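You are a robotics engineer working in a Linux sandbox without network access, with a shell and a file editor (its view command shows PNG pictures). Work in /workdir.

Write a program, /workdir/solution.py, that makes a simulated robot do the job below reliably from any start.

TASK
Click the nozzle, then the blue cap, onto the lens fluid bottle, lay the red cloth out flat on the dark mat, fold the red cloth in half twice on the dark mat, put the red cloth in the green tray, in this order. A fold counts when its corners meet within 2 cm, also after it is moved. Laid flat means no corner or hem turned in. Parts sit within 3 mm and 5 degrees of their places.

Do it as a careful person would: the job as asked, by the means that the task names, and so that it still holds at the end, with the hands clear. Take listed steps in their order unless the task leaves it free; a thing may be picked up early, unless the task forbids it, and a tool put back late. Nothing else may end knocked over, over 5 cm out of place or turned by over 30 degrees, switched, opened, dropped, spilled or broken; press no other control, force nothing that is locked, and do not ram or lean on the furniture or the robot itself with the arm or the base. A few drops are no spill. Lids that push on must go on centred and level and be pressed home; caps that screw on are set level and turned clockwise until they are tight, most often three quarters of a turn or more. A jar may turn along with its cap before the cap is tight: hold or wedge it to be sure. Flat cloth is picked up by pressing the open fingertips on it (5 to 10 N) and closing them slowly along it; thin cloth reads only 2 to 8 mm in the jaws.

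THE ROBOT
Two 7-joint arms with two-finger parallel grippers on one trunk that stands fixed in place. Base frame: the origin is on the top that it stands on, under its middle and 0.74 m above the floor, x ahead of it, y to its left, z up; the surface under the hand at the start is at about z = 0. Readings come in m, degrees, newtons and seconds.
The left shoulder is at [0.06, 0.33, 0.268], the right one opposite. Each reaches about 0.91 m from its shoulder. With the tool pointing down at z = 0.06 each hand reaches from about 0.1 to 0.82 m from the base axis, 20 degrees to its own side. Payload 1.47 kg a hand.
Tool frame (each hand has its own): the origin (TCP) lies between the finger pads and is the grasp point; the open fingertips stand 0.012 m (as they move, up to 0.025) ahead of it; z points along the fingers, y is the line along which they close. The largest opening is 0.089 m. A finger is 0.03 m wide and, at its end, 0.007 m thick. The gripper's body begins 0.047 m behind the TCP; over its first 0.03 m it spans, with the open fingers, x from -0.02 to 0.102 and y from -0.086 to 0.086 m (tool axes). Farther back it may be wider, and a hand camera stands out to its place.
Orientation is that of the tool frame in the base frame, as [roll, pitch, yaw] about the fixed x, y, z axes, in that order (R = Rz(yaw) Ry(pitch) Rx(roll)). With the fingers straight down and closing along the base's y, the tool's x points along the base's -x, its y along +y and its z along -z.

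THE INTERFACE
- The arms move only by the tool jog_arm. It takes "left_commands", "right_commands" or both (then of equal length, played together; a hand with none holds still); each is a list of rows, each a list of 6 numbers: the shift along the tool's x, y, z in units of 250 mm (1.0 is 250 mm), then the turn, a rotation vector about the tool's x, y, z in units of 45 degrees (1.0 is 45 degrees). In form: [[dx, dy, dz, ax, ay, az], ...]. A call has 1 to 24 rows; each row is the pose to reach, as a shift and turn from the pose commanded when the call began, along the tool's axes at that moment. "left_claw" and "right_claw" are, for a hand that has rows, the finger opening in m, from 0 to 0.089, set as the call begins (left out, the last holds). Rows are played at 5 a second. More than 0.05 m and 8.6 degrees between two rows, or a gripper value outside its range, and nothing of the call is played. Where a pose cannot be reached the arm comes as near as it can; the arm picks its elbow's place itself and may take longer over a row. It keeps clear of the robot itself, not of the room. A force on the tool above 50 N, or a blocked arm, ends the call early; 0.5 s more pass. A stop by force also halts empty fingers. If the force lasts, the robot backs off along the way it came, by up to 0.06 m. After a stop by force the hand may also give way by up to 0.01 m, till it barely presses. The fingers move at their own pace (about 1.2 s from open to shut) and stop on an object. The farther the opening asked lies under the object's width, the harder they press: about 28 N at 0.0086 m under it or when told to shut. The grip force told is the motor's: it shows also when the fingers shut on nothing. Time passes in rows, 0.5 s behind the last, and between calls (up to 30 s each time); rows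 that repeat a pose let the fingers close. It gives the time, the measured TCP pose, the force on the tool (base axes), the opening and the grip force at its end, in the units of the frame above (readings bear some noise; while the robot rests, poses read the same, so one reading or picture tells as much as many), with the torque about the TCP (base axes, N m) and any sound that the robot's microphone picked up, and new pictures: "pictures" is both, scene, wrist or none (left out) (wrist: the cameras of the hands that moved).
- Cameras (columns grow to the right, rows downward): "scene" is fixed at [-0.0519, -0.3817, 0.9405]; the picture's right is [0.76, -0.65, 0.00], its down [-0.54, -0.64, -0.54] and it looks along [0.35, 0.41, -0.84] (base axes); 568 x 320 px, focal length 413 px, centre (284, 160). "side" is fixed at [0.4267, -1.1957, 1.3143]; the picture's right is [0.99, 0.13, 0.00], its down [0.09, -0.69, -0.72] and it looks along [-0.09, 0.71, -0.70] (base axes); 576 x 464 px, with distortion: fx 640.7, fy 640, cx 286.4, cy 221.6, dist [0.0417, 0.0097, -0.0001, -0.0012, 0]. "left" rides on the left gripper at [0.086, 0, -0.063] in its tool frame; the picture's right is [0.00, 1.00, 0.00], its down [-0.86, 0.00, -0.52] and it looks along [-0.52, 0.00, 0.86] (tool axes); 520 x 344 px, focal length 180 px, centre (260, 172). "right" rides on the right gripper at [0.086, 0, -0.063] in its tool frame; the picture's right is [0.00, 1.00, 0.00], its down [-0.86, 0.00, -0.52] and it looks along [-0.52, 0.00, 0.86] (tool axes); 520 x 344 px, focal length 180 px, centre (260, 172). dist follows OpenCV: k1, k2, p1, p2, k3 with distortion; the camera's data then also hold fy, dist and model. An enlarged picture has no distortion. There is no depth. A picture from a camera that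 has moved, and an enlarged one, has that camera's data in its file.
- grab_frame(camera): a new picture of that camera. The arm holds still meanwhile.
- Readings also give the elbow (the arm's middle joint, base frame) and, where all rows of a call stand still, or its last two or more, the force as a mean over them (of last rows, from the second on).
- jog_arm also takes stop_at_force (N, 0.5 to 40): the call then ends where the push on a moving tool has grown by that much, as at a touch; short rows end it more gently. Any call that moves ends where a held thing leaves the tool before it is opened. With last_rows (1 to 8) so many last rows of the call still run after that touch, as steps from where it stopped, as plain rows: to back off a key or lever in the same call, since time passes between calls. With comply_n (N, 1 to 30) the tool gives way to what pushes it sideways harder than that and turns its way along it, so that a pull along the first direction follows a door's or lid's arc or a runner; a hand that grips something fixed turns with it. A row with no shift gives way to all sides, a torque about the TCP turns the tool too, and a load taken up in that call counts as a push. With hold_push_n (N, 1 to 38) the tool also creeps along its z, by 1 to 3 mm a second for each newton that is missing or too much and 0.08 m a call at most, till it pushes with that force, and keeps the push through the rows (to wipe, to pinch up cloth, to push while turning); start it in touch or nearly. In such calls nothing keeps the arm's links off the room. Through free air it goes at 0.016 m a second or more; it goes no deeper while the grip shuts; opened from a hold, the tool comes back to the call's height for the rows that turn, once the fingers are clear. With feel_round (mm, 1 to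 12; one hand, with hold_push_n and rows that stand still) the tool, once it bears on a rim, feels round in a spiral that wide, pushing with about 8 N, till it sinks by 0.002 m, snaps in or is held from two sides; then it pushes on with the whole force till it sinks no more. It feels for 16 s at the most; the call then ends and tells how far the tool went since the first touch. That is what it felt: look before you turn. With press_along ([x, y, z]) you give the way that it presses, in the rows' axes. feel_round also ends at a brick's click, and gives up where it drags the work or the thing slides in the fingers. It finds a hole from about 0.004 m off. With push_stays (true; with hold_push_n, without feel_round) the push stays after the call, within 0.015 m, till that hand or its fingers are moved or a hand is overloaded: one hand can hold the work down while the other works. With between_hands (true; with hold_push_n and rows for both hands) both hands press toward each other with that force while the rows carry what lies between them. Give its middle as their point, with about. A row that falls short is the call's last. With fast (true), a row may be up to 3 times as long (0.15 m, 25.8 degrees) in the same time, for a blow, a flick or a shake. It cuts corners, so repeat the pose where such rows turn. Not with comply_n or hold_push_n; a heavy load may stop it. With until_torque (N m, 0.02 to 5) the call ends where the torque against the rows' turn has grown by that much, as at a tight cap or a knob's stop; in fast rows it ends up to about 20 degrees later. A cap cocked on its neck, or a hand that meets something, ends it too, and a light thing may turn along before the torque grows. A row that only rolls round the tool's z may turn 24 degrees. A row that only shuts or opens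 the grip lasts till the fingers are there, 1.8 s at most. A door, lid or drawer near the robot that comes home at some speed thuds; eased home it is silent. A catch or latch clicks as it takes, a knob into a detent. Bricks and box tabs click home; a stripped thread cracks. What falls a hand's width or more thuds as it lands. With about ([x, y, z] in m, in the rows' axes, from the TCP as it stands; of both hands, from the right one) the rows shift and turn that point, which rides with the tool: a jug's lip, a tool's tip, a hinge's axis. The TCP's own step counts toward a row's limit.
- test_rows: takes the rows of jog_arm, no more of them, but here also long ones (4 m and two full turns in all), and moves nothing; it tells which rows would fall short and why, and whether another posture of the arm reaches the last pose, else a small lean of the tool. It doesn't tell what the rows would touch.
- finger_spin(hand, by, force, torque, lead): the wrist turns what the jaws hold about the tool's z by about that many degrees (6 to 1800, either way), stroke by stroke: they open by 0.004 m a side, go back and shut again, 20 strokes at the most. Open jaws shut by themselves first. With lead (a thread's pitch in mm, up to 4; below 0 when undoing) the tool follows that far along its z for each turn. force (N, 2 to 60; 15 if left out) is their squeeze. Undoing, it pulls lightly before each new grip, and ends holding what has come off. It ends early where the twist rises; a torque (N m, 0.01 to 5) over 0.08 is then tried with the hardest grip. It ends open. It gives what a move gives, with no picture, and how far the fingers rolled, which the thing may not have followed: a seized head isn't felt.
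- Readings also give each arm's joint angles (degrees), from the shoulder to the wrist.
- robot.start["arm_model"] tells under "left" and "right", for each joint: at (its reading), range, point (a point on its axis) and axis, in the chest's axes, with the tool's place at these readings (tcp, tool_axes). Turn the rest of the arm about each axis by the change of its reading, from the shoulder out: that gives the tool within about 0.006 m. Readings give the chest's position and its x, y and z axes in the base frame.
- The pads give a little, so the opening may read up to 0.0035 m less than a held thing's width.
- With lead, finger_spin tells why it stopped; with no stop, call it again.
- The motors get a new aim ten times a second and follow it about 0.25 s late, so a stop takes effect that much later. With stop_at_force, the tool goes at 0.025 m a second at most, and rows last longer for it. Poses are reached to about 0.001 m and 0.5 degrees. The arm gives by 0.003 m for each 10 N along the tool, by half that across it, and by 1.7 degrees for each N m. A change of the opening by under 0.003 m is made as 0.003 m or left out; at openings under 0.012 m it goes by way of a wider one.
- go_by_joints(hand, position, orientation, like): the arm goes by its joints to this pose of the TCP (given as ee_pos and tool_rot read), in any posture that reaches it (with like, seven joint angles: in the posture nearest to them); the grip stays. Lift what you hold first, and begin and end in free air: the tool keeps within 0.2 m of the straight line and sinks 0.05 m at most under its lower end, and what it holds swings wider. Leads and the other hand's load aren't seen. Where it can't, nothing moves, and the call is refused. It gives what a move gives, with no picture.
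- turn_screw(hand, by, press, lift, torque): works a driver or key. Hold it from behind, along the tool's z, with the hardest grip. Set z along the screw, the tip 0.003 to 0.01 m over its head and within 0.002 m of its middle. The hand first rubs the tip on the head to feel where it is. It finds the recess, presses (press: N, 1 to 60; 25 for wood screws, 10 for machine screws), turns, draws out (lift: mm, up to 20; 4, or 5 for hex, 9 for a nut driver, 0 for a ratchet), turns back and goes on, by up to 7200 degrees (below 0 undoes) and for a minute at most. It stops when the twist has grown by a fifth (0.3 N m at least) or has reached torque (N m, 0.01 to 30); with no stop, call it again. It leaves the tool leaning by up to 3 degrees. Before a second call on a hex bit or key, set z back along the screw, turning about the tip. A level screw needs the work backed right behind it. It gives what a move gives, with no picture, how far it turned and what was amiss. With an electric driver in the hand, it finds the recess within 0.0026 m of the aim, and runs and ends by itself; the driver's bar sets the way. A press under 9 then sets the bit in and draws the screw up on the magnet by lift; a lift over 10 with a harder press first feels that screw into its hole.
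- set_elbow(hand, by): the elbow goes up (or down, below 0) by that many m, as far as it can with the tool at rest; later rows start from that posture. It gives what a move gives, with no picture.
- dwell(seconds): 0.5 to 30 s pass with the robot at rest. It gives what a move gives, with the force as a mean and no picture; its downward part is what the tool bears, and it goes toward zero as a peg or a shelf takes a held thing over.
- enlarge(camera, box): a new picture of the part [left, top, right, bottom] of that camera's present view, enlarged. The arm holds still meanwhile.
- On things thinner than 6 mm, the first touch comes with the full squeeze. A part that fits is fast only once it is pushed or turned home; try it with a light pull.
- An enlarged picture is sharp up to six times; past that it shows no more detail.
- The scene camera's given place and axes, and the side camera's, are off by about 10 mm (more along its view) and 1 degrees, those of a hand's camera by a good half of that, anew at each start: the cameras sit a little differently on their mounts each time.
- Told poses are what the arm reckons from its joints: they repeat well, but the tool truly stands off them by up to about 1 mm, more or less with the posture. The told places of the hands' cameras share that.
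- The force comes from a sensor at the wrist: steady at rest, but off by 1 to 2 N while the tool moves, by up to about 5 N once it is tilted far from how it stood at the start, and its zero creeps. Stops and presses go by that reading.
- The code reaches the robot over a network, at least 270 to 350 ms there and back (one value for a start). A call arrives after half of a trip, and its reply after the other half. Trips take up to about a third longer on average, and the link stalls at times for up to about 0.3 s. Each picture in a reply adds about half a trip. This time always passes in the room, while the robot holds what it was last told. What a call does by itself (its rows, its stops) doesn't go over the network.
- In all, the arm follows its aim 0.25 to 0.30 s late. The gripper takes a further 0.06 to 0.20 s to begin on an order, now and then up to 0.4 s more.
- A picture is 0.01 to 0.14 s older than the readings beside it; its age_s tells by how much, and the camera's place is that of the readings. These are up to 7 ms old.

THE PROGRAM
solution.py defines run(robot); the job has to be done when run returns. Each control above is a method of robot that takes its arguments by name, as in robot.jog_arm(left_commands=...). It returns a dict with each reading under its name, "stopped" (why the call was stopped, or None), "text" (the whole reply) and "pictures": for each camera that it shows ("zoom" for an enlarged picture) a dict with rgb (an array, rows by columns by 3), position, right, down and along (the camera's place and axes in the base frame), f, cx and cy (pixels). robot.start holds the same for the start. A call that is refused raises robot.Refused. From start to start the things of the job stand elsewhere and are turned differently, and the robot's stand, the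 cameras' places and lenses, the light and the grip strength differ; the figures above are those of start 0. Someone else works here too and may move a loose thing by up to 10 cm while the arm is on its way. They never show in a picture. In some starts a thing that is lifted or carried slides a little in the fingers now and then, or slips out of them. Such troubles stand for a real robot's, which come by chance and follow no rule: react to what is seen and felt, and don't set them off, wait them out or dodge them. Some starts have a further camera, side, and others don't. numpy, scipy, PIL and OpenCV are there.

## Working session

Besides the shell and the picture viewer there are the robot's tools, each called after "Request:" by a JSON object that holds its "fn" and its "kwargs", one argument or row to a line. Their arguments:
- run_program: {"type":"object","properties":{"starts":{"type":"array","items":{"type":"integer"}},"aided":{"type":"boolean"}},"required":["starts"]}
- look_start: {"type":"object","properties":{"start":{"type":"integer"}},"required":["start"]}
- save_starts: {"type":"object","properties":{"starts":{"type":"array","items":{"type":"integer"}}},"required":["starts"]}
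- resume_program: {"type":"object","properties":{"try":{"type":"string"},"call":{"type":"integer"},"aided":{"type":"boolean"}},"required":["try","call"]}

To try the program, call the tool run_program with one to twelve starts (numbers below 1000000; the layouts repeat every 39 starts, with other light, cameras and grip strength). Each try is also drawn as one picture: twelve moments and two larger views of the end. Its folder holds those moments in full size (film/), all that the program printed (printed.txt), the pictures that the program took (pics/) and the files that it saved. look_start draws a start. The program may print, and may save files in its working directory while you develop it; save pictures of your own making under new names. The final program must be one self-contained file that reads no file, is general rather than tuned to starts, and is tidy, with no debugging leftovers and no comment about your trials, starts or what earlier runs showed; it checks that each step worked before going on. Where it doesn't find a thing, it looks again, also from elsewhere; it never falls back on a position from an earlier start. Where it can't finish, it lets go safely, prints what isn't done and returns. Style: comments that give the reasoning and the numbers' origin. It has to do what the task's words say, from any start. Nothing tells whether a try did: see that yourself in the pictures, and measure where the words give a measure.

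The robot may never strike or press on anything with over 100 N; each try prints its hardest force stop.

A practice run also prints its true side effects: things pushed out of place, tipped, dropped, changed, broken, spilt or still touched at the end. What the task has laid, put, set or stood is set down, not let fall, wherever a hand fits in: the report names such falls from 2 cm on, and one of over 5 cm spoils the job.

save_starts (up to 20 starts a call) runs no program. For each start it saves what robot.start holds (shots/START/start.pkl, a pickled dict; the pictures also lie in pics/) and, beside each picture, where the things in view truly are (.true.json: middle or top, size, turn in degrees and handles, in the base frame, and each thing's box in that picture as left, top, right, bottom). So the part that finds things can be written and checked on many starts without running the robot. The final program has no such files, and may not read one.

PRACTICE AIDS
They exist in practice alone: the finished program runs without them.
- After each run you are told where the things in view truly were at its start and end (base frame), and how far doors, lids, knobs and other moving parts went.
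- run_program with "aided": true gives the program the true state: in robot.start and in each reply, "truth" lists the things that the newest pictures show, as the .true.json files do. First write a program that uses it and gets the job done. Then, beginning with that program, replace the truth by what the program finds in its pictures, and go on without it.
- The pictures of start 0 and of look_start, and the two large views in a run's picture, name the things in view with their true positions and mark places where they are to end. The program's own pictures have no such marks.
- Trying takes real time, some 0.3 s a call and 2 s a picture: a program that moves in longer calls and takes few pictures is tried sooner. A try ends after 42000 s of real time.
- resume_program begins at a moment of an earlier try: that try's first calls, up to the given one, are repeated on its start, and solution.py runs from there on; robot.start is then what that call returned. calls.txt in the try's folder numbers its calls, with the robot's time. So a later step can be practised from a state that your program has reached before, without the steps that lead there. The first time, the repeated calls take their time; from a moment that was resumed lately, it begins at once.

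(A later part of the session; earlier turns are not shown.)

```bash
cd /workdir && cat dev/fold.py && cat dev/r19.py
```

```text
class Folder(ClothWork):
    """Folds the flat cloth twice and takes it to the tray.

    Each fold pinches the middle line at both ends and lifts it: the halves then hang face to face,
    corner on corner, and are drawn down onto the mat together.
    """

    def fold_path(self, poses, ridge, end, thickness, tilt):
        """Two-hand poses that lift a pinched ridge, turn it to an azimuth and lay it down at `end`.

        Where the layers bend out of the jaws, the upper ones take the shorter way and so stick out
        behind. The fingers are therefore tipped back at the end, which lessens that bend.
        """
        way, turn, middle = heading(ridge - 90), wrap(ridge - bearing(poses)), midpoint(poses)
        hang = [carried(poses, middle + (end - way * 0.235 - middle) * t, 0.20, turn * t) for t in np.linspace(0, 1, 4)]
        # The fingertips' distance before the ridge's last place, their height and their share of the tilt.
        lay = ((0.235, 0.165, 0), (0.225, 0.135, 0), (0.16, 0.115, 0), (0.065, thickness + 0.03, 1), (0.022, thickness + 0.003, 1))
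        lay = [{hand: tipped(pose, -way * tilt * share, height) for hand, pose in carried(poses, end - way * before, 0, turn).items()}
               for before, height, share in lay]
        # Going on a little with the jaws ajar, the rear finger brushes the ridge down.
        return hang, lay, {hand: pose.but(xy=pose.xy + way * 0.033, z=pose.z + 0.004) for hand, pose in lay[-1].items()}

    def lay_fold(self, poses, ridge, end, thickness, tilt):
        bench, way = self.bench, heading(ridge - 90)
        hang, lay, brush = self.fold_path(poses, ridge, end, thickness, tilt)
        self.carry(hang + lay[:1], speed=0.1, turn=25, rest=3)
        offsets(self, "hung", way)  #DEV
        self.carry(lay[1:], speed=0.12, turn=30, rest=1)
        offsets(self, "laid", way)  #DEV
        bench.stay(HANDS, 2, claw=0.022)
        bench.move(by_hand([brush, carried(brush, midpoint(brush), 0.09)]), speed=0.08)
        bench.move(above(carried(hang[-1], midpoint(brush) - way * 0.04, CLEAR)))
        offsets(self, "released", way)  #DEV
        self.room.things["cloth"] = end - way * SIDE / 4
        return way

    def strip_places(self):
        """Ridge azimuths and places for the first fold that keep the strip on the mat and free, best first."""
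        mat, places = self.room.mat, []
        # The strip is left aslant, so that for the second fold the hands stand side by side.
        for ridge in (105, 115, 125, 133):
            for middle in mat.middle + np.mgrid[-0.04:0.09:0.02, -0.09:0.08:0.02].reshape(2, -1).T:
                strip = Rectangle(middle, ridge, (SIDE, SIDE / 2))
                rim = np.linspace(strip.corners(), np.roll(strip.corners(), 1, axis=0), 6)
                if mat.outside(rim).max() < -0.015 and self.room.tray.outside(rim).min() > 0.025 \
                        and strip.outside(self.room.things["bottle"]) > 0.06:
                    places.append((dist(middle, (0.41, 0.14)) + abs(ridge - 125) / 300, ridge, middle))
        return [(ridge, middle + heading(ridge - 90) * SIDE / 4) for _, ridge, middle in sorted(places, key=lambda p: p[0])]

    def plan_strip(self, shape, tilt):
        """Grips, ridge azimuth and place for the first fold, or None."""
        grips = []
        for side in range(4):
            start, end = shape.lane(side, 0.5)
            across = unit(end - start)
            first, last = shape.span(start, end)
            ends = [start + across * run for run in (last - 0.015, first + 0.015)]
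            for flips in ((0, 180), (180, 180), (0, 0), (180, 0)):
                poses = {hand: astride(hand, xy, azimuth(across) + flip) for hand, xy, flip in zip(HANDS, ends, flips)}
                if abs(wrap(azimuth(across) - 115)) < 70 and self.grip_room(poses) > 0.002:
                    grips.append(poses)
        for ridge, end in self.strip_places():
            for poses in sorted(grips, key=lambda poses: abs(wrap(bearing(poses) - ridge))):
                hang, lay, brush = self.fold_path(poses, ridge, end, 0.006, tilt)
                if all(self.path_room([step]) > 0.001 for step in (brush, lay[0], lay[2], hang[0])):
                    return poses, ridge, end
        return None

    def fold_once(self, shape):
        """Fold the flat cloth to a strip; returns the direction of its closed edge, or None."""
        for tilt in (35, 20, 0):
            plan = self.plan_strip(shape, tilt)
            if plan is not None:
                break
        else:
            return None
        poses, ridge, end = plan
        LOG("FOLD1", ridge, end, round(bearing(poses)), "tilt", tilt); sort_corners(self, shape, poses)  #DEV
        mark(self, [p.xy for p in poses.values()], "fold1")  #DEV
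        self.hover(poses)
        self.set_on(poses, RIDGE)
        self.raise_ridge(poses, 7, 3)
        self.shut(HANDS)
        if not self.ridges(0.0008, 0.0008):
            return None
        self.carry([carried(poses, midpoint(poses), 0.10)], speed=0.1, rest=1)
        offsets(self, "tent", heading(bearing(poses) - 90))  #DEV
        return self.lay_fold(carried(poses, midpoint(poses), 0.10, wider=0.003), ridge, end, 0.006, tilt)

    def raise_ridge(self, poses, push, steps):
        """Hands that stand on the cloth press and close on it. One that gets nothing tries again, more firmly."""
        bench = self.bench
        for more in (0, 5, 10):
            if more:
                bench.shift(poses, up=0.015)
                self.set_on(poses, RIDGE + 0.002)
            bench.stay(poses, 3, hold_push_n=push + more)
            self.draw_in(poses, push + more, steps)
            bench.stay(poses, claw=0.0)
            LOG("RAISE", more, [(h, bench.opening(h)) for h in poses])  #DEV
            poses = {hand: pose for hand, pose in poses.items() if hand not in self.holding(poses)}
            if not poses:
                break

    def ridges(self, left, right):
        """Whether the left and the right jaws read at least so much, and neither is wedged; if not, they let go."""
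        if all(low <= self.bench.opening(hand) < 0.006 for hand, low in zip(HANDS, (left, right))):
            return True
        self.unpinch(HANDS, over=0.006, opening=0.045)
        return False

    def plan_packet(self, poses, tilt):
        """Ridge azimuth and place for the second fold, so that the packet faces a free way to the tray."""
        mat, tray, options = self.room.mat, self.room.tray, []
        for ridge in range(-10, 50, 5):
            way = heading(ridge - 90)
            for middle in mat.middle + np.mgrid[-0.10:0.14:0.03, -0.15:0.12:0.03].reshape(2, -1).T:
                packet = Rectangle(middle, ridge, (SIDE / 2, SIDE / 2))
                end, course = middle + way * SIDE / 4, azimuth(tray.middle - middle)
                route = np.linspace(middle - way * 0.12, tray.middle, 12)
                if mat.outside(packet.corners()).max() > -0.015 or tray.outside(end) < 0.09 or mat.outside(route[0]) > 0:
                    continue
                near = np.linalg.norm(route - self.room.things["bottle"], axis=1).min()
                cost = abs(wrap(course - azimuth(way))) + 0.5 * abs(wrap(course - tray.yaw, 90)) \
                    + 40 * dist(middle, tray.middle) + 2000 * max(0, 0.14 - near) + 1.3 * max(0, 25 - ridge)
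                options.append((cost, ridge, end))
        for cost, ridge, end in sorted(options, key=lambda option: option[0]):
            hang, lay, brush = self.fold_path(poses, ridge, end, 0.012, tilt)
            if all(self.path_room([step]) > 0.002 for step in [brush] + lay[::-1] + hang):
                LOG("PACKET cost %.0f" % cost, ridge, end, "turn %.0f" % wrap(azimuth(tray.middle - end) - ridge + 90), "tilt", tilt)  #DEV
                return ridge, end, 0.012, tilt
        return None

    def strip_grips(self, shape, closed, share=0.5):
        """(room, grips) across the strip's middle: the left hand at its closed edge, the right at its open one."""
        start, end = shape.lane(self.closed_side(shape, closed), share)
        across = unit(end - start)
        first, last = shape.span(start, end)
        options = []
        for lean, flip in np.ndindex(6, 2):
            # The hands stand only 0.11 m apart, so they lean away from each other.
            poses = {"left": astride("left", start + across * (last - 0.015), azimuth(across), -across * (4 + 4 * lean)),
                     "right": astride("right", start + across * (first + 0.016), azimuth(across) + 180 * flip, across * (1 + lean))}
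            room = self.grip_room(poses)
            options.append((min(room, 0.008) - lean / 1000 + flip / 2000, room, poses))
        return max(options, key=lambda option: option[0])[1:]

    def fold_again(self, shape, closed):
        """Fold the strip to a packet; returns the direction of the new closed edge, or None."""
        room, poses = self.strip_grips(shape, closed)
        plan = next(filter(None, (self.plan_packet(poses, tilt) for tilt in (40, 25, 15, 0))), None)
        LOG("FOLD2", "room %.3f" % room, "lean", [p.lean.round() for p in poses.values()], "ridge %.0f" % bearing(poses)); sort_corners(self, shape, poses)  #DEV
        if room < -0.003 or plan is None:
            return None
        mark(self, [p.xy for p in poses.values()], "fold2")  #DEV
        self.pinch_strip(poses)
        # Two nested ridges read about 3.3 mm and one alone 2 mm; at the closed edge the layers can't part.
        if not self.ridges(0.0008, 0.0026):
            return None
        self.carry([carried(poses, midpoint(poses), 0.085)], speed=0.08, rest=1)
        offsets(self, "tent", heading(bearing(poses) - 90)); peek(self, "tent")  #DEV
        return self.lay_fold(poses, *plan)

    def pinch_strip(self, poses):
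        """Pinch both layers of the strip."""
        bench, across = self.bench, heading(bearing(poses))
        order, end = V.pick("order", ("seq", "sim")), V.pick("end", ("off", "off", "light"))
        self.hover(poses)
        self.set_on(poses, RIDGE)
        free = {hand: bench.aim[hand].z for hand in HANDS}
        bench.stay(HANDS, 3, hold_push_n=8)
        for hands in (["left"], ["right"]) if order == "seq" else (HANDS,):
            own = {hand: poses[hand] for hand in hands}
            self.draw_in(own, 8, 2, RIDGE, 0.016)
            if "right" in hands:
                offsets(self, "drawn", -left_of(across)); peek(self, "drawn")  #DEV
            if end == "off":
                bench.move({hand: pose.but(z=free[hand] + 0.003) for hand, pose in own.items()}, rest=1)
                if "right" in hands:
                    peek(self, "eased")  #DEV
                bench.stay(own, claw=0.0)
            else:
                bench.stay(own, 4, hold_push_n=2)
                if "right" in hands:
                    peek(self, "eased")  #DEV
                bench.stay(own, 2, hold_push_n=2, claw=0.0)
            if "right" not in hands:
                bench.shift(["left"], up=0.02, speed=0.05, stop_at_force=2.5)
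                bench.shift(["left"], across * 0.015, speed=0.01, stop_at_force=2)
        bench.move({hand: pose.but(z=0.04) for hand, pose in poses.items()}, speed=0.06, rest=1)
        peek(self, "shut"); LOG("PINCH", [(h, bench.opening(h), bench.reading[h + "_grasp_force"]) for h in HANDS]); LOG("TRIAL", order, end, [bench.opening(h) for h in HANDS])  #DEV

    @staticmethod
    def closed_side(shape, front):
        return max(range(4), key=lambda side: unit(np.diff(shape.lane(side, 0.5), axis=0)[0]) @ front)

    def tray_path(self, grip, front, length, tilt):
        """Poses that draw a packet, held at its front and so long behind the grip, low over the tray's rim."""
        tray, way = self.room.tray, unit(self.room.tray.middle - grip.xy)
        turn, path = wrap(azimuth(way) - azimuth(front)), []
        for xy in np.linspace(grip.xy, tray.middle + way * (length / 2 - 0.018), 16)[1:]:
            # Lower than 0.08 m the packet snags on the rim and takes the light tray along.
            run, coming = dist(xy, grip.xy), (xy - tray.middle) @ way < 0
            z = min(0.05 + run * 0.6, np.interp(tray.outside(xy), (-0.1, -0.04), (0.05, 0.10)) if coming else 0.05)
            pose = Pose(xy, z, grip.yaw + turn * (1 - np.exp(-run / 0.1)))
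            path.append(self.room.off_wall("right", tipped(pose, -way * tilt * min(run / 0.15, 1), z - FINGERTIP)))
        return path[:-1] + [path[-1].but(z=path[-1].z - 0.005)], way

    def to_tray(self, shape, front):
        """Take the packet by the middle of its closed edge and draw it into the tray; returns that way, or None."""
        bench, hand = self.bench, "right"
        back, edge = shape.lane(self.closed_side(shape, front), 0.5)
        front = unit(edge - back)
        first, last = shape.span(back, edge)
        opening, options = 0.03, []
        for turn, tilt in itertools.product((90, -90), (35, 20, 0)):
            # One finger stands off the cloth and scoops the edge up against the other, which stays where it is.
            pose = astride(hand, back + front * (last - 0.018 + opening / 2), azimuth(front) + turn, -front * 10)
            shut = pose.but(xy=pose.xy - front * (opening - 0.0055) / 2)
            path, way = self.tray_path(shut, front, (shut.xy - back) @ front - first, tilt)
            room = min(self.room.margin({hand: step}) for step in [pose] + path)
            options.append((min(room, 0.003) + room / 100 + tilt / 20000, room, pose, shut, path, way, tilt))
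        _, room, pose, shut, path, way, tilt = max(options, key=lambda option: option[0])
        mark(self, [pose.xy], "carry"); LOG("CARRY room %.3f" % room, "tilt", tilt, "lean", path[-1].lean)  #DEV
        if room < -0.005:
            return None
        offsets(self, "c0", front)  #DEV
        self.hover({hand: pose})
        self.set_on({hand: pose}, opening, 0.018)
        bench.stay([hand], 2, hold_push_n=4)
        for share in (0.5, 1.0):
            bench.move({hand: pose.toward(shut, share).but(z=bench.aim[hand].z)},
                       rest=1, hold_push_n=4, claw=opening - share * (opening - 0.0055))
        if not self.shut([hand]):
            self.unpinch([hand])
            return None
        offsets(self, "c1", front)  #DEV
        self.carry([{hand: step} for step in path], speed=0.06, rest=1)
        offsets(self, "c2", way)  #DEV
        bench.stay([hand], 2, claw=0.022)
        clear = path[-1].but(xy=path[-1].xy + way * 0.02, z=path[-1].z + 0.002)
        bench.move({hand: [self.room.off_wall(hand, step) for step in (clear, clear.but(z=CLEAR, lean=(0, 0)))]}, speed=0.1)
        offsets(self, "c3", way)  #DEV
        self.room.things["cloth"] = path[-1].xy - way * 0.06
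        return way
def lanes(fo,sh,front):
    s=fo.closed_side(sh,front); f=lambda side,sh_:round(1000*np.ptp(sh.span(*sh.lane(side%4,sh_))))
    LOG('LANES along',[f(s,x) for x in (.04,.25,.5,.75,.96)],'across(from open)',[f(s+1,x) for x in (.94,.75,.5,.25,.08)],'area %.3f'%(sh.area/SIDE**2))
def cycle(b,fl,fo,out):
    n0=COUNT[0]; sh=fl.lay_flat(); LOG('STAGE flat',COUNT[0]-n0); out.append('flat%d'%(COUNT[0]-n0))
    closed=fo.fold_once(sh)
    if closed is None: LOG('STAGE fold1 none'); out.append('none1'); return
    order1=list(ORDER)
    for share in TRIALS:
        if b.reading['time']>TRIAL_UNTIL: break
        sh=fo.view(tag='trial'); room,poses=fo.strip_grips(sh,closed,share)
        if room<0: continue
        ORDER[:]=order1; sort_corners(fo,sh,poses)
        fo.pinch_strip(poses); out.append('%s/%s:%d'%(V.now['order'],V.now['end'],1e4*b.opening('right'))); fo.ridges(1,1)
    for k in range(3):
        ORDER[:]=order1
        sh=fo.view(tag='strip'); LOG('STAGE fold1'); front=None; lanes(fo,sh,closed)
        if not (0.115<sh.sides.min() and np.sort(sh.sides)[1]<0.17 and np.sort(sh.sides)[2]>0.26): out.append('badstrip'); return
        front=fo.fold_again(sh,closed)
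        if front is not None: break
        LOG('STAGE fold2 none'); out.append('none2')
    if front is None: return
    def look(tag,code):
        sh=fo.view(tag=tag); LOG('STAGE',tag,'spread %.0f'%(1000*spread_of(sh.C))); out.append(code+'%.0f'%(1000*spread_of(sh.C))); lanes(fo,sh,front); return sh
    for k in range(2):
        sh=look('packet','P')
        if sh.sides.max()>0.2: return
        way=fo.to_tray(sh,front)
        if way is not None: break
        out.append('nocarry')
    else: return
    front=way; sh=look('tray','T')
def run(robot):
    out=[]
    try:
        b=setup(robot,ASSEMBLE); fl=Flattener(b); fo=Folder(b); LOG('PLACE',fl.place)
        try: cycle(b,fl,fo,out)
        except Setback as e: LOG('SETBACK',e); out.append('setback')
    except (Failed,robot.Refused) as e: LOG('EXC',repr(e)[:300]); out.append('EXC')
    except Exception: LOG('EXC',traceback.format_exc()); out.append('BUG')
    pickle.dump(DATA,open('data.pkl','wb')); print(*out)
ROUNDS=17; ASSEMBLE=False; TRIALS=(.2,.8,.35,.65); TRIAL_UNTIL=620
```

```bash
cd /workdir && cat dev/cloth.py dev/bench.py
```

```text
# The cloth bends in lengths of about 15 mm. Fingers set this far apart raise a sharp ridge even when
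# they stand 7 mm off; from 50 mm a piece may wedge flat across the jaws, and at 34 mm none rises.
RIDGE = 0.043


def midpoint(poses):
    return (poses["left"].xy + poses["right"].xy) / 2


def bearing(poses):
    """Azimuth of the line from the right hand to the left."""
    return azimuth(poses["left"].xy - poses["right"].xy)


def width(poses):
    return dist(poses["left"].xy, poses["right"].xy)


def carried(poses, middle, z, turn=0.0, wider=0.0):
    """Two hands moved as one body: turned about their middle, which goes to a new place."""
    spin = np.array([heading(turn), left_of(heading(turn))]).T
    offsets = {hand: spin @ (pose.xy - midpoint(poses)) for hand, pose in poses.items()}
    return {hand: Pose(middle + offsets[hand] + unit(offsets[hand]) * wider / 2, z, pose.yaw + turn, spin @ pose.lean)
            for hand, pose in poses.items()}


def tipped(pose, lean, height):
    """The hand leant further about its fingertips, which go to this height."""
    leant = pose.but(lean=pose.lean + lean)
    p = np.array([*(pose.p + FINGERTIP * pose.R[:, 2])[:2], height]) - FINGERTIP * leant.R[:, 2]
    return leant.but(xy=p, z=p[2])


def upright(poses):
    return {hand: pose.but(lean=(0, 0)) for hand, pose in poses.items()}


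def eased(poses):
    """The poses, leant as far as the arms need to reach them and to keep clear of each other."""
    poses = {hand: within_reach(hand, pose) for hand, pose in poses.items()}
    if len(poses) < 2:
        return poses
    # It is the wrist of the arm that is stretched out the more that can keep back.
    hand = "right" if arm_radius("right", poses["right"].xy) > arm_radius("left", poses["left"].xy) - 0.15 else "left"
    pose, other = poses[hand], body(OTHER[hand], poses[OTHER[hand]])
    way = heading(arm_azimuth(hand, pose.xy) + (25 if hand == "right" else -10))
    for lean in range(0, 25, 3):
        leant = tipped(pose, way * lean, pose.z + FINGERTIP * pose.R[2, 2])
        if gap(other, body(hand, leant)) > (0.008 if hand == "right" else 0.025):
            break
    return {**poses, hand: leant}


def above(poses):
    """Where hands come to their grips and leave them: high over them, and close hands 6 cm farther apart."""
    if len(poses) == 2:
        return eased(carried(poses, midpoint(poses), CLEAR, wider=np.clip(0.27 - width(poses), 0, 0.06)))
    return {hand: within_reach(hand, pose.but(z=CLEAR)) for hand, pose in poses.items()}


def by_hand(steps):
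    """A list of steps, each with a pose for every hand at work, as a list of poses for each hand."""
    steps = [eased(step) for step in steps]
    return {hand: [step[hand] for step in steps] for hand in steps[0]}


def strain(poses):
    """A small cost for leaning and for wrists far from the middle of their range, in m of room."""
    return sum(np.linalg.norm(pose.lean) / 5000 + abs(pose.yaw - arm_azimuth(hand, pose.xy)) / 100000
               for hand, pose in poses.items())


class ClothWork:
    """What all work on the cloth needs: seeing it, pinching it and letting it go."""

    def __init__(self, bench):
        self.bench, self.room = bench, bench.room
        self.trail = []

    def view(self, tag=""):
        """The cloth's shape, from above and enlarged."""
        bench, mat = self.bench, self.room.mat
        around = self.room.things["cloth"]
        for turn in (20, -25, 70, 0):
            hand = "right" if around[1] < mat.middle[1] - 0.24 else "left"
            yaw = arm_azimuth(hand, around) + (turn if hand == "left" else -turn)
            picture = bench.look(hand, around, 0.42, yaw)
            shape = find_cloth(picture, mat, around, 0.4, 0.002)
            if shape is None:
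                around = mat.middle if hand == "right" else mat.middle - (0.1, 0.45)
                continue
            around = self.room.things["cloth"] = shape.middle
            if shape.whole:
                break
        if shape is None:
            raise Failed("the red cloth is nowhere in sight")
        picture = bench.close_up(hand, picture, at_height(shape.line, 0.002))
        shape = find_cloth(picture, mat, shape.middle, 0.26) or shape
        label(self, shape, picture, hand, tag)  #DEV
        return shape

    def hover(self, poses):
        """Bring the hands over their grips, first the one with the freer way; a hand with none waits aside."""
        bench, over = self.bench, above(poses)

        def room(hand):
            return gap(body(hand, over[hand]), body(OTHER[hand], bench.aim[OTHER[hand]]))

        for hand in HANDS:
            if hand not in poses or (len(poses) == 2 and max(map(room, HANDS)) < 0.08):
                bench.park(hand)
        if not all(bench.go(hand, over[hand]) for hand in sorted(over, key=room, reverse=True)):
            raise Setback("a hand could not get over the cloth")

    def set_on(self, poses, opening, thickness=0.012):
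        """Set the fingertips, opened so far, on the cloth."""
        low = {hand: pose.but(z=0.05) for hand, pose in poses.items()}
        self.bench.move(low, claw=opening, rest=1)
        if self.shortfall(low) > 0.008:
            self.withdraw(poses)
            raise Setback("a hand could not get down to the cloth")
        for hand, pose in poses.items():
            self.bench.touch(hand, pose, thickness)
        self.trail = [{hand: self.bench.aim[hand].but(z=0.05) for hand in HANDS}]

    def shortfall(self, poses):
        return max(dist(self.bench.aim[hand].p, pose.p) for hand, pose in poses.items())

    def carry(self, steps, **options):
        """Take the held cloth through these steps. If the arms can't, it goes back the way it came and is let go."""
        self.bench.move(by_hand(steps), **options)
        off = [self.shortfall(eased(step)) for step in steps]
        if off[-1] < 0.012:
            self.trail += steps
            return
        back = [{hand: step[hand] for hand in steps[0]} for step in self.trail + steps[:int(np.argmin(off))]][::-1]
        self.bench.move(by_hand(back), speed=0.12)
        self.unpinch(list(steps[0]))
        raise Setback("the arms could not go all the way with the cloth")

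    def nip(self, poses, opening, push, rows):
        """Set the open fingertips on the cloth, press for so many rows, and shut them; returns the hands that hold it."""
        self.set_on(poses, opening)
        if rows:
            self.bench.stay(poses, rows, hold_push_n=push)
        self.bench.stay(poses, 2, hold_push_n=push, claw=0.0055)
        return self.shut(poses)

    def pinch(self, poses):
        """Pinch up the top layer of cloth under each hand; returns the hands that hold it.

        Shut before the push has built up, the fingers take only the top layer. A hand that gets
        nothing tries once more: wider, firmer and a little farther in.
        """
        held = self.nip(poses, 0.045, 6, 0)
        empty = {hand: pose.but(xy=pose.xy + 0.007 * unit(self.room.things["cloth"] - pose.xy))
                 for hand, pose in poses.items() if hand not in held}
        if empty:
            self.nip(empty, 0.06, 9, 2)
        return self.holding(poses)

    def draw_in(self, poses, push, steps=3, start=RIDGE, stop=0.0055):
        """Close the fingers in steps along the cloth, under a push that has built up before."""
        for opening in np.linspace(start, stop, steps + 1)[1:]:
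            self.bench.move({hand: pose.but(z=self.bench.aim[hand].z) for hand, pose in poses.items()},
                            rest=1, hold_push_n=push, claw=opening)

    def shut(self, hands):
        self.bench.stay(hands, claw=0.0)
        self.bench.shift(hands, up=0.02, speed=0.1, rest=1)
        LOG("PINCH", [(h, self.bench.opening(h), self.bench.reading[h + "_grasp_force"]) for h in hands])  #DEV
        return self.holding(hands)

    def holding(self, hands):
        # One layer of cloth reads about 1 mm in the jaws.
        return [hand for hand in hands if self.bench.opening(hand) > 0.0006]

    def unpinch(self, hands, way=(0.0, 0.0), over=0.004, opening=0.055, drag=0.0):
        """Open under a light push, the rear finger standing still: that draws the ridge out flat again.

        Then both fingers may drag the cloth on, which takes out the slack behind them.
        """
        bench, goals = self.bench, {}
        bench.move({hand: bench.aim[hand].but(z=FINGERTIP + over) for hand in hands}, speed=0.1)
        bench.stay(hands, 2, hold_push_n=5)
        for hand in hands:
            pose = bench.aim[hand]
            jaws = heading(pose.yaw + 90)
            goals[hand] = pose.but(xy=pose.xy + jaws * 0.45 * opening * np.clip(1.6 * jaws @ way, -1, 1))
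        bench.move(goals, speed=0.03, rest=2, claw=opening, hold_push_n=5)
        goals = {hand: bench.aim[hand].but(xy=bench.aim[hand].xy + np.multiply(way, drag)) for hand in hands}
        if drag and self.room.margin(goals) > -0.005:
            bench.move(goals, speed=0.04, rest=1, hold_push_n=4)
        self.withdraw(hands)

    def withdraw(self, hands):
        self.bench.shift(hands, up=0.04, speed=0.1)
        self.bench.move(above({hand: self.bench.aim[hand] for hand in hands}), claw=OPEN)

    def grip_room(self, poses):
        """The least room that the hands have at these grips and on their way down to them."""
        room = self.room.margin(poses)
        return min(room, self.room.margin(above(poses)) + 0.005) if room > -0.01 else room

    def path_room(self, steps):
        """The least room that the hands, and the cloth that hangs between them, have along a path."""
        room = []
        for step in steps:
            line = np.linspace(step["left"].xy, step["right"].xy, 12)
            near = np.linalg.norm(line - self.room.things["bottle"], axis=1).min()
            room += [self.room.margin(eased(step)), near - 0.05 if step["left"].z < 0.35 else 1]
        return min(room)

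FINGERTIP = 0.025   # nearly shut, the fingertips stand this far ahead of the TCP
CLEAR = 0.20        # at this height the fingers pass over everything on the table
NEAR = 0.42         # this near its shoulder a hand can swing and turn clear of the wall
# Views of the table before the robot (hand, place and height of the camera, yaw), each wrist turned three ways.
SURVEY = (("right", (0.36, 0.0), 0.36, -80), ("right", (0.26, -0.03), 0.40, 10), ("right", (0.28, 0.03), 0.42, 100),
          ("left", (0.38, 0.18), 0.45, 0), ("left", (0.36, 0.12), 0.36, -100), ("left", (0.38, 0.25), 0.40, 90))


def drawn_in(hand, pose):
    return pose.but(xy=SHOULDER[hand][:2] + NEAR * heading(arm_azimuth(hand, pose.xy)), z=min(pose.z, 0.35), lean=(0, 0))


def by_fingertips(hand, xy, yaw, lean=(0.0, 0.0)):
    """The pose whose shut fingertips touch the table at xy."""
    pose = within_reach(hand, Pose(xy, FINGERTIP, wrist_yaw(hand, xy, yaw), lean))
    return pose.but(xy=pose.xy - FINGERTIP * pose.R[:2, 2])


def astride(hand, xy, yaw, lean=(0.0, 0.0)):
    """The pose whose open fingertips touch the table to both sides of xy.

    For reach it may only lean along the gap between them, or one finger would stay in the air. It
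    then stands on the fingers' rear corners, 15 mm from their middle, so it goes forward for that.
    """
    yaw = wrist_yaw(hand, xy, yaw)
    for more in sorted(range(-39, 40, 3), key=abs):
        pose = Pose(xy + heading(yaw) * np.clip(more / 600, -0.01, 0.01), FINGERTIP, yaw, lean + heading(yaw) * more)
        pose = pose.but(xy=pose.xy - FINGERTIP * pose.R[:2, 2])
        if 0.148 < stretch(hand, pose) < 0.635:
            return pose
    return Pose(xy, FINGERTIP, yaw, lean)


class Bench(Arms):
    """The arms with their cameras, and what they have found out about the table."""

    def __init__(self, robot):
        super().__init__(robot)
        self.room = Room()
        self.mounts = {hand: np.zeros(6) for hand in HANDS}
        # Where a hand waits: high, on its own side, out of the other hand's way and view.
        self.parking = {"left": Pose((0.26, 0.48), 0.28, 10), "right": Pose((0.33, -0.27), 0.30, 0)}

    def go(self, hand, pose):
        """Take an empty hand to a pose high over the table, with its fingers open. True if it got there."""
        if self.aim[hand].z < CLEAR - 0.01 or self.opening(hand) < OPEN - 0.005:
            self.move({hand: self.aim[hand].but(z=max(CLEAR, self.aim[hand].z))}, claw=OPEN)
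        stops = [pose]
        if self.room.mat is not None and self.arc_room(hand, self.aim[hand], pose) < 0.02:
            stops = [drawn_in(hand, end) for end in (self.aim[hand], pose) if arm_radius(hand, end.xy) > NEAR + 0.01] + stops
        for stop in stops:
            try:
                if not self.swing(hand, stop):
                    return False
            except self.robot.Refused:
                if self.room.mat is None or self.room.before_wall(body(hand, within_reach(hand, stop))) > 0:
                    self.move({hand: within_reach(hand, stop)}, rest=1, stop_at_force=15)
        return dist(self.aim[hand].p, pose.p) < 0.015

    def arc_room(self, hand, a, b):
        """Going by its joints, a hand swings round its shoulder; how far from the wall does it stay at the least?"""
        radius = max(arm_radius(hand, a.xy), arm_radius(hand, b.xy))
        bearings = np.linspace(arm_azimuth(hand, a.xy), arm_azimuth(hand, b.xy), 9)
        poses = [a.toward(b, t).but(xy=SHOULDER[hand][:2] + radius * heading(bearing))
                 for t, bearing in zip(np.linspace(0, 1, 9), bearings)]
        return min(self.room.before_wall(body(hand, pose)[:9]) for pose in poses)

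    def park(self, hand):
        if dist(self.aim[hand].p, self.parking[hand].p) > 0.01:
            self.go(hand, self.parking[hand])

    def picture(self, hand):
        """A new picture. The camera's told place strays from the told tool by a millimetre, so it is worked out anew."""
        data = self.note(self.robot.grab_frame(camera=hand))["pictures"][hand]
        pose = self.measured(hand)
        return Picture({**data, "position": pose.p + pose.R @ CAMERA_IN_TOOL}, self.mounts[hand])

    def close_up(self, hand, picture, points, border=8):
        """An enlarged picture of the part of the present view that holds these points."""
        pixels = picture.project(points)
        low = np.maximum(pixels.min(axis=0) - border, 0)
        high = np.minimum(pixels.max(axis=0) + border, picture.rgb.shape[1::-1])
        box = [int(edge) for edge in (*low, *high)]
        data = self.robot.enlarge(camera=hand, box=box)["pictures"]["zoom"]
        return Picture({**data, "position": picture.data["position"]}, self.mounts[hand])

    def look(self, hand, xy, height, yaw):
        if self.room.mat is not None:
            # The walls behind the mat and to its left leave no room to look from farther out.
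            xy = np.minimum(xy, self.room.mat.middle + (0.17, 0.25))
        # Nor can the arm fold up so far as to look down close by its shoulder.
        xy = xy + heading(arm_azimuth(hand, xy)) * max(0.2 - arm_radius(hand, xy), 0)
        self.park(OTHER[hand])
        self.go(hand, camera_over(hand, xy, height, yaw))
        return self.picture(hand)

    def survey(self):
        """Find the mat and the tray, and calibrate both hand cameras on the mat's edges."""
        self.park("left")
        views = []
        for aside in (0.0, -0.06, 0.06):
            for hand, (x, y), height, yaw in SURVEY:
                views.append((hand, self.look(hand, (x, y + aside), height, yaw).data))
            mat = find_mat([Picture(data) for _, data in views])
            if mat is not None:
                mounts, mat, error = calibrate(views, mat)
                LOG("CALIB", error, mat.middle, mat.size, mounts)  #DEV
                if error < 0.6 and dist(mat.size, MAT_SIZE) < 0.015:
                    self.mounts, self.room.mat = mounts, mat
                    self.parking["left"] = Pose((0.26, max(0.48, mat.middle[1] + 0.36)), 0.28, 10)
                    return self.find_tray()
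        raise Failed("the dark mat is nowhere in sight")

    def find_tray(self):
        """Look for the tray beside the mat, and measure it from straight above."""
        mat = self.room.mat
        around = mat.middle + (0.1, -0.35) if self.room.tray is None else self.room.tray.middle
        for turn in (0, 0, -30, 30, 0):
            tray = spot_tray(self.look("right", around, 0.42, turn), mat)
            if tray is None:
                around = around + (-0.06, turn / 200)
            elif dist(tray.middle, around) < 0.07 and np.abs(tray.size - TRAY_SIZE).max() < 0.012:
                self.room.tray = Rectangle(tray.middle, tray.yaw, (TRAY_SIZE, TRAY_SIZE))
                LOG("TRAY", tray.middle, tray.yaw, tray.size, tr(self, "green tray"))  #DEV
                return
            else:
                around = np.minimum(tray.middle, mat.middle + 0.2)
        # With the cloth over its rim the tray can't be measured, and its last place stands.
        if self.room.tray is None:
            raise Failed("the green tray is nowhere in sight")

    def touch(self, hand, pose, thickness=0.012):
        """Lower the hand at this place until the fingertips meet what lies there, no thicker than told."""
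        # The force reading wavers while the tool moves, so a stop in mid-air is no touch.
        for _ in range(3):
            self.move({hand: pose.but(z=FINGERTIP - 0.02)}, speed=0.025, stop_at_force=3)
            if self.aim[hand].z < FINGERTIP + thickness:
                return True
        return False

    def shift(self, hands, by=(0.0, 0.0), up=0.0, **options):
        return self.move({hand: self.aim[hand].but(xy=self.aim[hand].xy + by, z=self.aim[hand].z + up)
                          for hand in hands}, **options)

    def rise(self, hands, z=CLEAR, **options):
        return self.move({hand: within_reach(hand, self.aim[hand].but(z=z)) for hand in hands}, **options)
```

```bash
cd /workdir && cat dev/motion.py dev/space.py dev/clothsee.py
```

```text
import collections
import itertools
import re

import cv2
import numpy as np
from scipy import ndimage, optimize
from scipy.spatial.transform import Rotation

HANDS = ("left", "right")
OTHER = {"left": "right", "right": "left"}
SHOULDER = {"left": np.array([0.06, 0.33, 0.268]), "right": np.array([0.06, -0.33, 0.268])}
ROW_TIME = 0.2      # rows are played at 5 a second
MAX_ROWS = 24       # rows in one call
OPEN = 0.089        # largest opening of the jaws


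class Failed(Exception):
    """A step did not work; the message says which."""


class Setback(Exception):
    """A move on the cloth went amiss; the hands are free again, and it can be tried anew."""


def unit(v):
    v = np.asarray(v, float)
    return v / max(np.linalg.norm(v), 1e-12)


def dist(a, b):
    return float(np.linalg.norm(np.subtract(a, b)))


def azimuth(v):
    return float(np.degrees(np.arctan2(v[1], v[0])))


def heading(degrees):
    return np.array([np.cos(np.radians(degrees)), np.sin(np.radians(degrees))])


def left_of(v):
    return np.array([-v[1], v[0]])


def wrap(degrees, period=360.0):
    return (degrees + period / 2) % period - period / 2


class Pose:
    """A pose of the tool: the TCP, the azimuth of the camera's side (yaw), and a lean.

    The yaw is not wrapped, so it also says which way round the wrist has to turn. The lean is a
    level vector, in degrees, toward which the fingers point away from straight down.
    """

    def __init__(self, xy, z, yaw, lean=(0.0, 0.0)):
        self.p = np.array([xy[0], xy[1], z], float)
        self.yaw = float(yaw)
        self.lean = np.array(lean, float)

    @property
    def xy(self):
        return self.p[:2]

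    @property
    def z(self):
        return self.p[2]

    @property
    def R(self):
        tip = Rotation.from_rotvec([self.lean[1], -self.lean[0], 0.0], degrees=True)
        return (tip * Rotation.from_euler("xyz", [180, 0, self.yaw], degrees=True)).as_matrix()

    @staticmethod
    def from_matrix(p, R, yaw_near):
        lean = unit(R[:2, 2]) * np.degrees(np.arccos(np.clip(-R[2, 2], -1, 1)))
        upright = Rotation.from_rotvec([-lean[1], lean[0], 0.0], degrees=True).as_matrix() @ R
        return Pose(p, p[2], yaw_near + wrap(azimuth(upright[:, 0]) - yaw_near), lean)

    def but(self, xy=None, z=None, yaw=None, lean=None):
        return Pose(self.xy if xy is None else xy, self.z if z is None else z,
                    self.yaw if yaw is None else yaw, self.lean if lean is None else lean)

    def toward(self, other, t):
        p = self.p + (other.p - self.p) * t
        return Pose(p, p[2], self.yaw + (other.yaw - self.yaw) * t,
                    self.lean + (other.lean - self.lean) * t)


def arm_azimuth(hand, xy):
    return azimuth(np.asarray(xy)[:2] - SHOULDER[hand][:2])


def arm_radius(hand, xy):
    return dist(np.asarray(xy)[:2], SHOULDER[hand][:2])


def wrist_yaw(hand, xy, yaw, period=360.0):
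    """The equal of this yaw that leaves the last joint nearest the middle of its range."""
    middle = arm_azimuth(hand, xy)
    return middle + wrap(yaw - middle, period)


def stretch(hand, pose):
    """Distance from shoulder to wrist centre (arm model: 0.247 m up the tool, 0.076 m inward)."""
    along = pose.R[:, 2]
    flange = pose.p - 0.247 * along - SHOULDER[hand]
    return float(np.linalg.norm(flange - 0.076 * unit(flange - along * (flange @ along))))


def within_reach(hand, pose):
    """The pose, leant outward or inward as far as the arm needs.

    By the arm model the wrist can be 0.135 to 0.649 m from the shoulder; these limits leave some bend.
    """
    outward = heading(arm_azimuth(hand, pose.xy)) * (1 if stretch(hand, pose) > 0.4 else -1)
    for lean in range(0, 70, 2):
        leant = pose.but(lean=pose.lean + outward * lean)
        if 0.155 < stretch(hand, leant) < 0.62:
            break
    return leant


class Arms:
    """The robot's two arms, moved in base coordinates."""

    def __init__(self, robot):
        self.robot = robot
        self.reading = robot.start
        self.aim = {hand: self.measured(hand) for hand in HANDS}
        self.pushed = set()
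        self.snaps = 0

    def note(self, reply):
        if "left_ee_pos" in reply:
            self.reading = reply
            self.snaps += reply["text"].count("snap")
        return reply

    def measured(self, hand):
        p = np.array(self.reading[hand + "_ee_pos"], float)
        R = Rotation.from_euler("xyz", self.reading[hand + "_tool_rot"], degrees=True).as_matrix()
        # The last joint tells which turn the wrist is on; the two arms are mirror images.
        joint = self.reading[hand + "_joint angles"][6]
        return Pose.from_matrix(p, R, arm_azimuth(hand, p) + (joint if hand == "left" else -joint))

    def opening(self, hand):
        return self.reading[hand + "_grip_width"]

    def force(self, hand):
        return np.array(self.reading[hand + "_contact_force"], float)

    def rows(self, hand, poses):
        p, R = self.aim[hand].p, self.aim[hand].R
        return [[*map(float, R.T @ (pose.p - p) / 0.25),
                 *map(float, Rotation.from_matrix(R.T @ pose.R).as_rotvec(degrees=True) / 45)]
                for pose in poses]

    def play(self, paths, claw=None, **options):
        """Play equally long lists of poses, one a row. True if they were all reached."""
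        first = 0
        while first < len(next(iter(paths.values()))):
            call = dict(options)
            for hand, path in paths.items():
                call[hand + "_commands"] = self.rows(hand, path[first:first + MAX_ROWS])
                if claw is not None and first == 0:
                    call[hand + "_claw"] = float(claw)
            reply = self.note(self.robot.jog_arm(**call))
            cut = bool(reply["stopped"]) or "out of reach" in reply["text"]
            for hand, path in paths.items():
                # A held push leaves the commanded pose deeper than the tool, by an untold amount;
                # the two agree again once the tool has been moved into free air.
                last = path[first:first + MAX_ROWS][-1]
                if "hold_push_n" in options:
                    self.pushed.add(hand)
                    last = self.measured(hand)
                elif hand in self.pushed and last.z > self.aim[hand].z + 0.01:
                    self.pushed.remove(hand)
                    last = self.measured(hand)
                self.aim[hand] = self.measured(hand) if cut else last
            # The robot also tells of a lost thing when fingers merely come off one; the grips are checked afterwards.
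            lost = re.search(r"row (\d+) [^:]*: the held thing left", reply["text"])
            if lost:
                rest = {hand: path[first + int(lost[1]) - 1:] for hand, path in paths.items()}
                lead = self.paths({hand: path[0] for hand, path in rest.items()}, 0.15, 30)
                return self.play({hand: lead[hand] + rest[hand][1:] for hand in paths}, **options)
            if cut:
                return False
            first += MAX_ROWS
        return True

    def paths(self, goals, speed, turn):
        """Rows that go through poses (a pose or a list for each hand) in straight lines, the hands in step."""
        paths = {hand: [self.aim[hand]] for hand in goals}
        for leg in zip(*(goal if isinstance(goal, list) else [goal] for goal in goals.values())):
            starts = [path[-1] for path in paths.values()]
            seconds = max(max(dist(a.p, b.p) / speed, (abs(a.yaw - b.yaw) + dist(a.lean, b.lean)) / turn)
                          for a, b in zip(starts, leg))
            count = max(1, int(np.ceil(seconds / ROW_TIME)))
            for path, a, b in zip(paths.values(), starts, leg):
                path += [a.toward(b, step / count) for step in range(1, count + 1)]
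        return {hand: path[1:] for hand, path in paths.items()}

    def move(self, goals, speed=0.22, turn=40.0, rest=0, **options):
        """Go through poses at so many m and degrees a second, and rest for so many rows."""
        return self.play({hand: path + path[-1:] * rest for hand, path in self.paths(goals, speed, turn).items()}, **options)

    def can_go(self, goals):
        """Whether the robot, by its own reckoning, could go through these poses from here."""
        reply = self.robot.test_rows(**{hand + "_commands": self.rows(hand, path) for hand, path in goals.items()})
        LOG("TEST", reply["text"][:230])  #DEV
        return "would fall short" not in reply["text"]

    def swing(self, hand, pose):
        """Go through free air by the joints, to the posture with the elbow straight up.

        Left to themselves over many moves, the elbows wander outward until they meet a wall.
        """
        side = 1 if hand == "right" else -1
        bearing, radius = arm_azimuth(hand, pose.xy), arm_radius(hand, pose.xy)
        # Shoulder, elbow and wrist pitch need only be rough; these hold for a hand held high.
        like = [side * bearing, 170 * (radius - 0.47), 0, 195 - 190 * radius, 0, 75, side * (bearing - pose.yaw)]
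        turn = Rotation.from_matrix(pose.R).as_euler("xyz", degrees=True)
        reply = self.note(self.robot.go_by_joints(hand=hand, position=pose.p.tolist(), orientation=turn.tolist(),
                                                  like=[float(angle) for angle in like]))
        self.aim[hand] = self.measured(hand)
        self.pushed.discard(hand)
        return not reply["stopped"]

    def stay(self, hands, rows=1, **options):
        return self.play({hand: [self.aim[hand]] * rows for hand in hands}, **options)


def body(hand, pose):
    """Balls (x, y, z, radius) that cover the arm at this pose, with its elbow up.

    The hand's sizes are those told for the gripper and its camera; upper arm (0.298 m) and forearm
    (0.351 m) come from the arm model.
    """
    R, shoulder = pose.R, SHOULDER[hand]
    own = np.array([[0, 0, 0.005, 0.025], [0, 0.055, -0.055, 0.032], [0, -0.055, -0.055, 0.032],
                    [0.075, 0.025, -0.075, 0.035], [0.075, -0.025, -0.075, 0.035],
                    [0, 0, -0.09, 0.05], [0, 0, -0.14, 0.05], [0, 0, -0.19, 0.05], [0, 0, -0.25, 0.055]])
    flange = pose.p - 0.247 * R[:, 2] - shoulder
    wrist = flange - 0.076 * unit(flange - R[:, 2] * (flange @ R[:, 2]))
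    span = np.linalg.norm(wrist)
    along = (0.298 ** 2 - 0.351 ** 2 + span ** 2) / (2 * span)
    up = unit(np.array([0, 0, span ** 2]) - wrist * wrist[2])
    elbow = wrist / span * along + up * np.sqrt(max(0.298 ** 2 - along ** 2, 0))
    links = np.vstack([np.linspace(wrist, elbow, 7), np.linspace(elbow, 0 * elbow, 6)[1:]]) + shoulder
    # The links are 0.12 m thick, and the robot keeps 0.04 m more away from its shoulders.
    radii = np.r_[np.full(6, 0.06), np.linspace(0.06, 0.10, 6)]
    return np.vstack([np.c_[pose.p + own[:, :3] @ R.T, own[:, 3]], np.c_[links, radii]])


def gap(balls, others):
    between = np.linalg.norm(balls[:, None, :3] - others[None, :, :3], axis=2)
    return float((between - balls[:, None, 3] - others[None, :, 3]).min())


def post(xy, height, radius):
    return np.array([[xy[0], xy[1], z, radius] for z in np.arange(0, height + 0.001, radius)])


class Room:
    """What is known of the table: the mat, the tray and the places of the small things."""

    def __init__(self):
        self.mat = self.tray = None
        self.things = {}

    def rim(self):
        """Balls that cover the tray's rim."""
        corners = self.tray.corners()
        points = np.linspace(corners, np.roll(corners, 1, axis=0), 12).reshape(-1, 2)
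        return np.c_[points, np.full((len(points), 2), TRAY_HEIGHT / 2)]

    def before_wall(self, balls):
        """A wall stands 10 cm behind the mat, and further right a window sill juts out to 6 cm."""
        free = np.where(balls[:, 1] - balls[:, 3] < self.mat.middle[1] - 0.1, 0.055, 0.085)
        return float((self.mat.middle[0] + self.mat.size[0] / 2 + free - balls[:, 0] - balls[:, 3]).min())

    def off_wall(self, hand, pose):
        """The pose, leant back about the fingertips as far as the arm's reach and the wall ask for."""
        for lean in range(0, 36, 3):
            leant = within_reach(hand, pose.but(lean=pose.lean + (lean, 0)))
            leant = leant.but(xy=pose.xy - FINGERTIP * (leant.R - pose.R)[:2, 2])
            if self.before_wall(body(hand, leant)) > 0.003:
                break
        return leant

    def arm_room(self, hand, pose):
        """How far, in m, an arm at this pose is from the ends of its joints, the wall and the robot's posts."""
        own = body(hand, pose)
        return min(0.645 - stretch(hand, pose), stretch(hand, pose) - 0.138,
                   (168 - abs(pose.yaw - arm_azimuth(hand, pose.xy))) / 1000, self.before_wall(own),
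                   gap(own[:9], np.vstack([post((0, 0), 0.3, 0.035), post(SHOULDER[hand], 0.27, 0.065)])))

    def margin(self, poses):
        """The least room, in m, that hands at work on the cloth have at these poses; below 0 they can't be there."""
        balls = {hand: body(hand, pose) for hand, pose in poses.items()}
        room = [gap(*balls.values())] if len(balls) == 2 else []
        for hand, pose in poses.items():
            room += [self.arm_room(hand, pose), arm_radius(hand, pose.xy) - 0.15,
                     gap(balls[hand], post(self.things["bottle"], 0.08, 0.026)) - 0.01]
            if pose.z < 0.055:
                room += [abs(self.tray.outside(pose.xy)) - 0.025, gap(balls[hand][1:9], self.rim())]
        return min(room)

SIDE = 0.29     # the cloth is a square of this side


class Tip:
    """A point where the cloth's outline turns outward sharply."""

    def __init__(self, shape, index):
        line, count = shape.line, len(shape.line)
        self.index = index
        fits = []
        for way in (1, -1):
            arm = line[(index + way * np.arange(3, 15)) % count]
            middle = arm.mean(axis=0)
            axis = np.linalg.svd(arm - middle)[2][0]
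            fits.append((middle, axis * np.sign(axis @ (arm[-1] - arm[0]))))
        (p, a), (q, b) = fits
        self.arms = (a, b)
        self.angle = float(np.degrees(np.arccos(np.clip(a @ b, -1, 1))))
        self.inward = unit(a + b + 0.01 * left_of(a - b))
        self.xy = line[index]
        apex = p + a * np.linalg.lstsq(np.c_[a, -b], q - p, rcond=None)[0][0]
        if dist(apex, self.xy) < 0.005:
            self.xy = apex
        # The odds of a true corner lying flat fall with the sheen and with the angle's distance from
        # a right one (a logistic fit on tips whose kind was known).
        odds = np.exp(-2.7 - min(abs(self.angle - 88), 40) / 19) / (self.sheen(shape) + 0.005)
        self.chance = odds / (1 + odds)

    def sheen(self, shape):
        """How pale the rim is near the tip: a fold shines where it turns down, a hem doesn't."""
        near = (self.index + np.arange(-14, 15)) % len(shape.line)
        inward = np.array([unit(left_of(shape.line[(k + 2) % len(shape.line)] - shape.line[k - 2])) for k in near])
        # Cuts across the outline, from 4 mm outside to 10 mm inside.
        rgb = shape.plan.sample(shape.line[near, None] + np.linspace(-0.004, 0.01, 15)[:, None] * inward[:, None]) + 1
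        pale = rgb[..., 1:].mean(axis=-1)
        rim = pale[:, 3:10].max(axis=1) - np.maximum(pale[:, 0], pale[:, -3:].mean(axis=1))
        body = (pale / rgb[..., 0])[:, 7:]
        return np.maximum(rim, 0).mean() / np.median(rgb[:, -4:, 0]) + np.clip(body - np.percentile(body, 20), 0, 1).mean()


class Shape:
    """The cloth as one picture shows it from above."""

    def __init__(self, plan, mask):
        self.plan, self.mask = plan, mask
        self.area = mask.sum() * plan.step ** 2
        self.middle = plan.place(np.argwhere(mask).mean(axis=0)[::-1])
        raw = ndimage.gaussian_filter1d(plan.place(outline(mask)), 1.2, axis=0, mode="wrap")
        if cv2.contourArea(raw.astype(np.float32), oriented=True) < 0:
            raw = raw[::-1]
        raw = np.vstack([raw, raw[:1]])
        run = np.r_[0, np.cumsum(np.linalg.norm(np.diff(raw, axis=0), axis=1))]
        # The outline runs counterclockwise with a point every 2 mm.
        self.line = np.stack([np.interp(np.arange(0, run[-1], 0.002), run, raw[:, k]) for k in (0, 1)], axis=1)
        ahead, behind = np.roll(self.line, -7, axis=0) - self.line, self.line - np.roll(self.line, 7, axis=0)
        turn = np.degrees(np.arctan2(behind[:, 0] * ahead[:, 1] - behind[:, 1] * ahead[:, 0],
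                                     np.sum(behind * ahead, axis=1)))
        peaks = (turn > 35) & (turn == ndimage.maximum_filter1d(turn, 15, mode="wrap"))
        self.tips = [Tip(self, index) for index in np.flatnonzero(peaks)]
        self.whole = not (cv2.dilate(mask.astype(np.uint8), disc(4)) & ~plan.seen).any()
        self.corners = self.fit_corners()
        self.sides = np.linalg.norm(np.roll(self.corners, -1, axis=0) - self.corners, axis=1)
        self.missing = np.array([-self.depth(corner) for corner in self.corners])

    def fit_corners(self):
        """Counterclockwise corners of the four straight lines that follow the outline best."""
        box = Rectangle.around(self.line).corners()
        corners = box
        for _ in range(2):
            along = np.roll(corners, -1, axis=0) - corners
            length = np.maximum(np.linalg.norm(along, axis=1), 1e-6)
            offset = self.line[:, None] - corners
            share = np.sum(offset * along, axis=2) / length ** 2
            away = np.abs(offset[..., 0] * along[:, 1] - offset[..., 1] * along[:, 0]) / length
            fits = []
            for side in range(4):
                points = self.line[(away.argmin(axis=1) == side) & (np.abs(share[:, side] - 0.5) < 0.4)]
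                if len(points) < 10:
                    return box
                fits.append(cv2.fitLine((points * 1000).astype(np.float32), cv2.DIST_HUBER, 1.0, 0.01, 0.01)[:, 0])
            corners = np.array([(a[2:] + a[:2] * np.linalg.lstsq(np.c_[a[:2], -b[:2]], b[2:] - a[2:], rcond=None)[0][0])
                                for a, b in zip(np.roll(fits, 1, axis=0), fits)], float) / 1000
            if np.abs(corners - box).max() > 0.05:
                return box
        return corners

    def follow(self, tip, way):
        """Indices of the outline's points from a tip on, counterclockwise (way 1) or clockwise (-1)."""
        return (tip.index + way * np.arange(150)) % len(self.line)

    def straight_run(self, tip, way):
        """How far from a tip the outline stays within 8 mm of a straight line."""
        points = self.line[self.follow(tip, way)] - tip.xy
        bent = (k for k in range(10, 150) if np.abs(points[:k] @ left_of(unit(points[k]))).max() > 0.008)
        return float(np.linalg.norm(points[next(bent, -1)]))

    def lane(self, side, share):
        """The ends of a line right across the cloth, from the opposite side to a place along this one."""
        a, b, c, d = np.roll(self.corners, -side, axis=0)
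        return d + (c - d) * share, a + (b - a) * share

    def span(self, start, end):
        """How far from `start` toward `end` the cloth begins and ends, in a band 4 mm wide."""
        way, offsets = unit(end - start), self.line - start
        runs = (offsets @ way)[np.abs(offsets @ left_of(way)) < 0.002]
        return (runs.min(), runs.max()) if len(runs) else (0.0, 0.0)

    def roughness(self, start, end):
        """How much the cloth's shading varies along a line; ridges and loose hems raise it."""
        light = np.log(self.plan.sample(np.linspace(start, end, 30)[None])[0, :, 0] + 5)
        return float(np.abs(np.diff(ndimage.gaussian_filter1d(light, 1))).sum())

    def depth(self, xy):
        """How far inside the outline a point lies (below 0: outside)."""
        return cv2.pointPolygonTest((self.line * 1000).astype(np.float32), tuple(np.asarray(xy) * 1000.0), True) / 1000


def find_cloth(picture, mat, around, reach, step=0.001, z=0.002):
    """The largest red patch near a place, or None. Other clothes lie left of the mat and don't count."""
    plan = Plan(picture, np.asarray(around) - reach, np.asarray(around) + reach, step, z)
    rgb = cv2.GaussianBlur(plan.rgb, (0, 0), 0.7)
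    red = redness(rgb) * plan.seen
    patches = blobs(cv2.morphologyEx((red > 0.2).astype(np.uint8), cv2.MORPH_OPEN, disc(2)))
    core = next((patch for patch in itertools.islice(patches, 3)
                 if np.all(plan.place(np.argwhere(patch).mean(axis=0)[::-1]) < mat.middle + 0.28)), None)
    if core is None or core.sum() * step ** 2 < 0.004:
        return None
    mask = red > 0.5 * np.median(red[core])
    # Where the cloth slopes away from the camera it shines pale pink, while the table is yellowish.
    r, g, b = np.moveaxis(rgb, -1, 0)
    pink = (r - g - np.abs(g - b) > 0.06 * r) & (g > 1.2 * np.median(g[core])) & plan.seen
    mask |= pink & (ndimage.distance_transform_edt(~mask) * step < 0.008)
    mask = cv2.morphologyEx(mask.astype(np.uint8), cv2.MORPH_CLOSE, disc(2))
    return Shape(plan, ndimage.binary_fill_holes(next(m for m in blobs(mask) if (m & core).any())))
```

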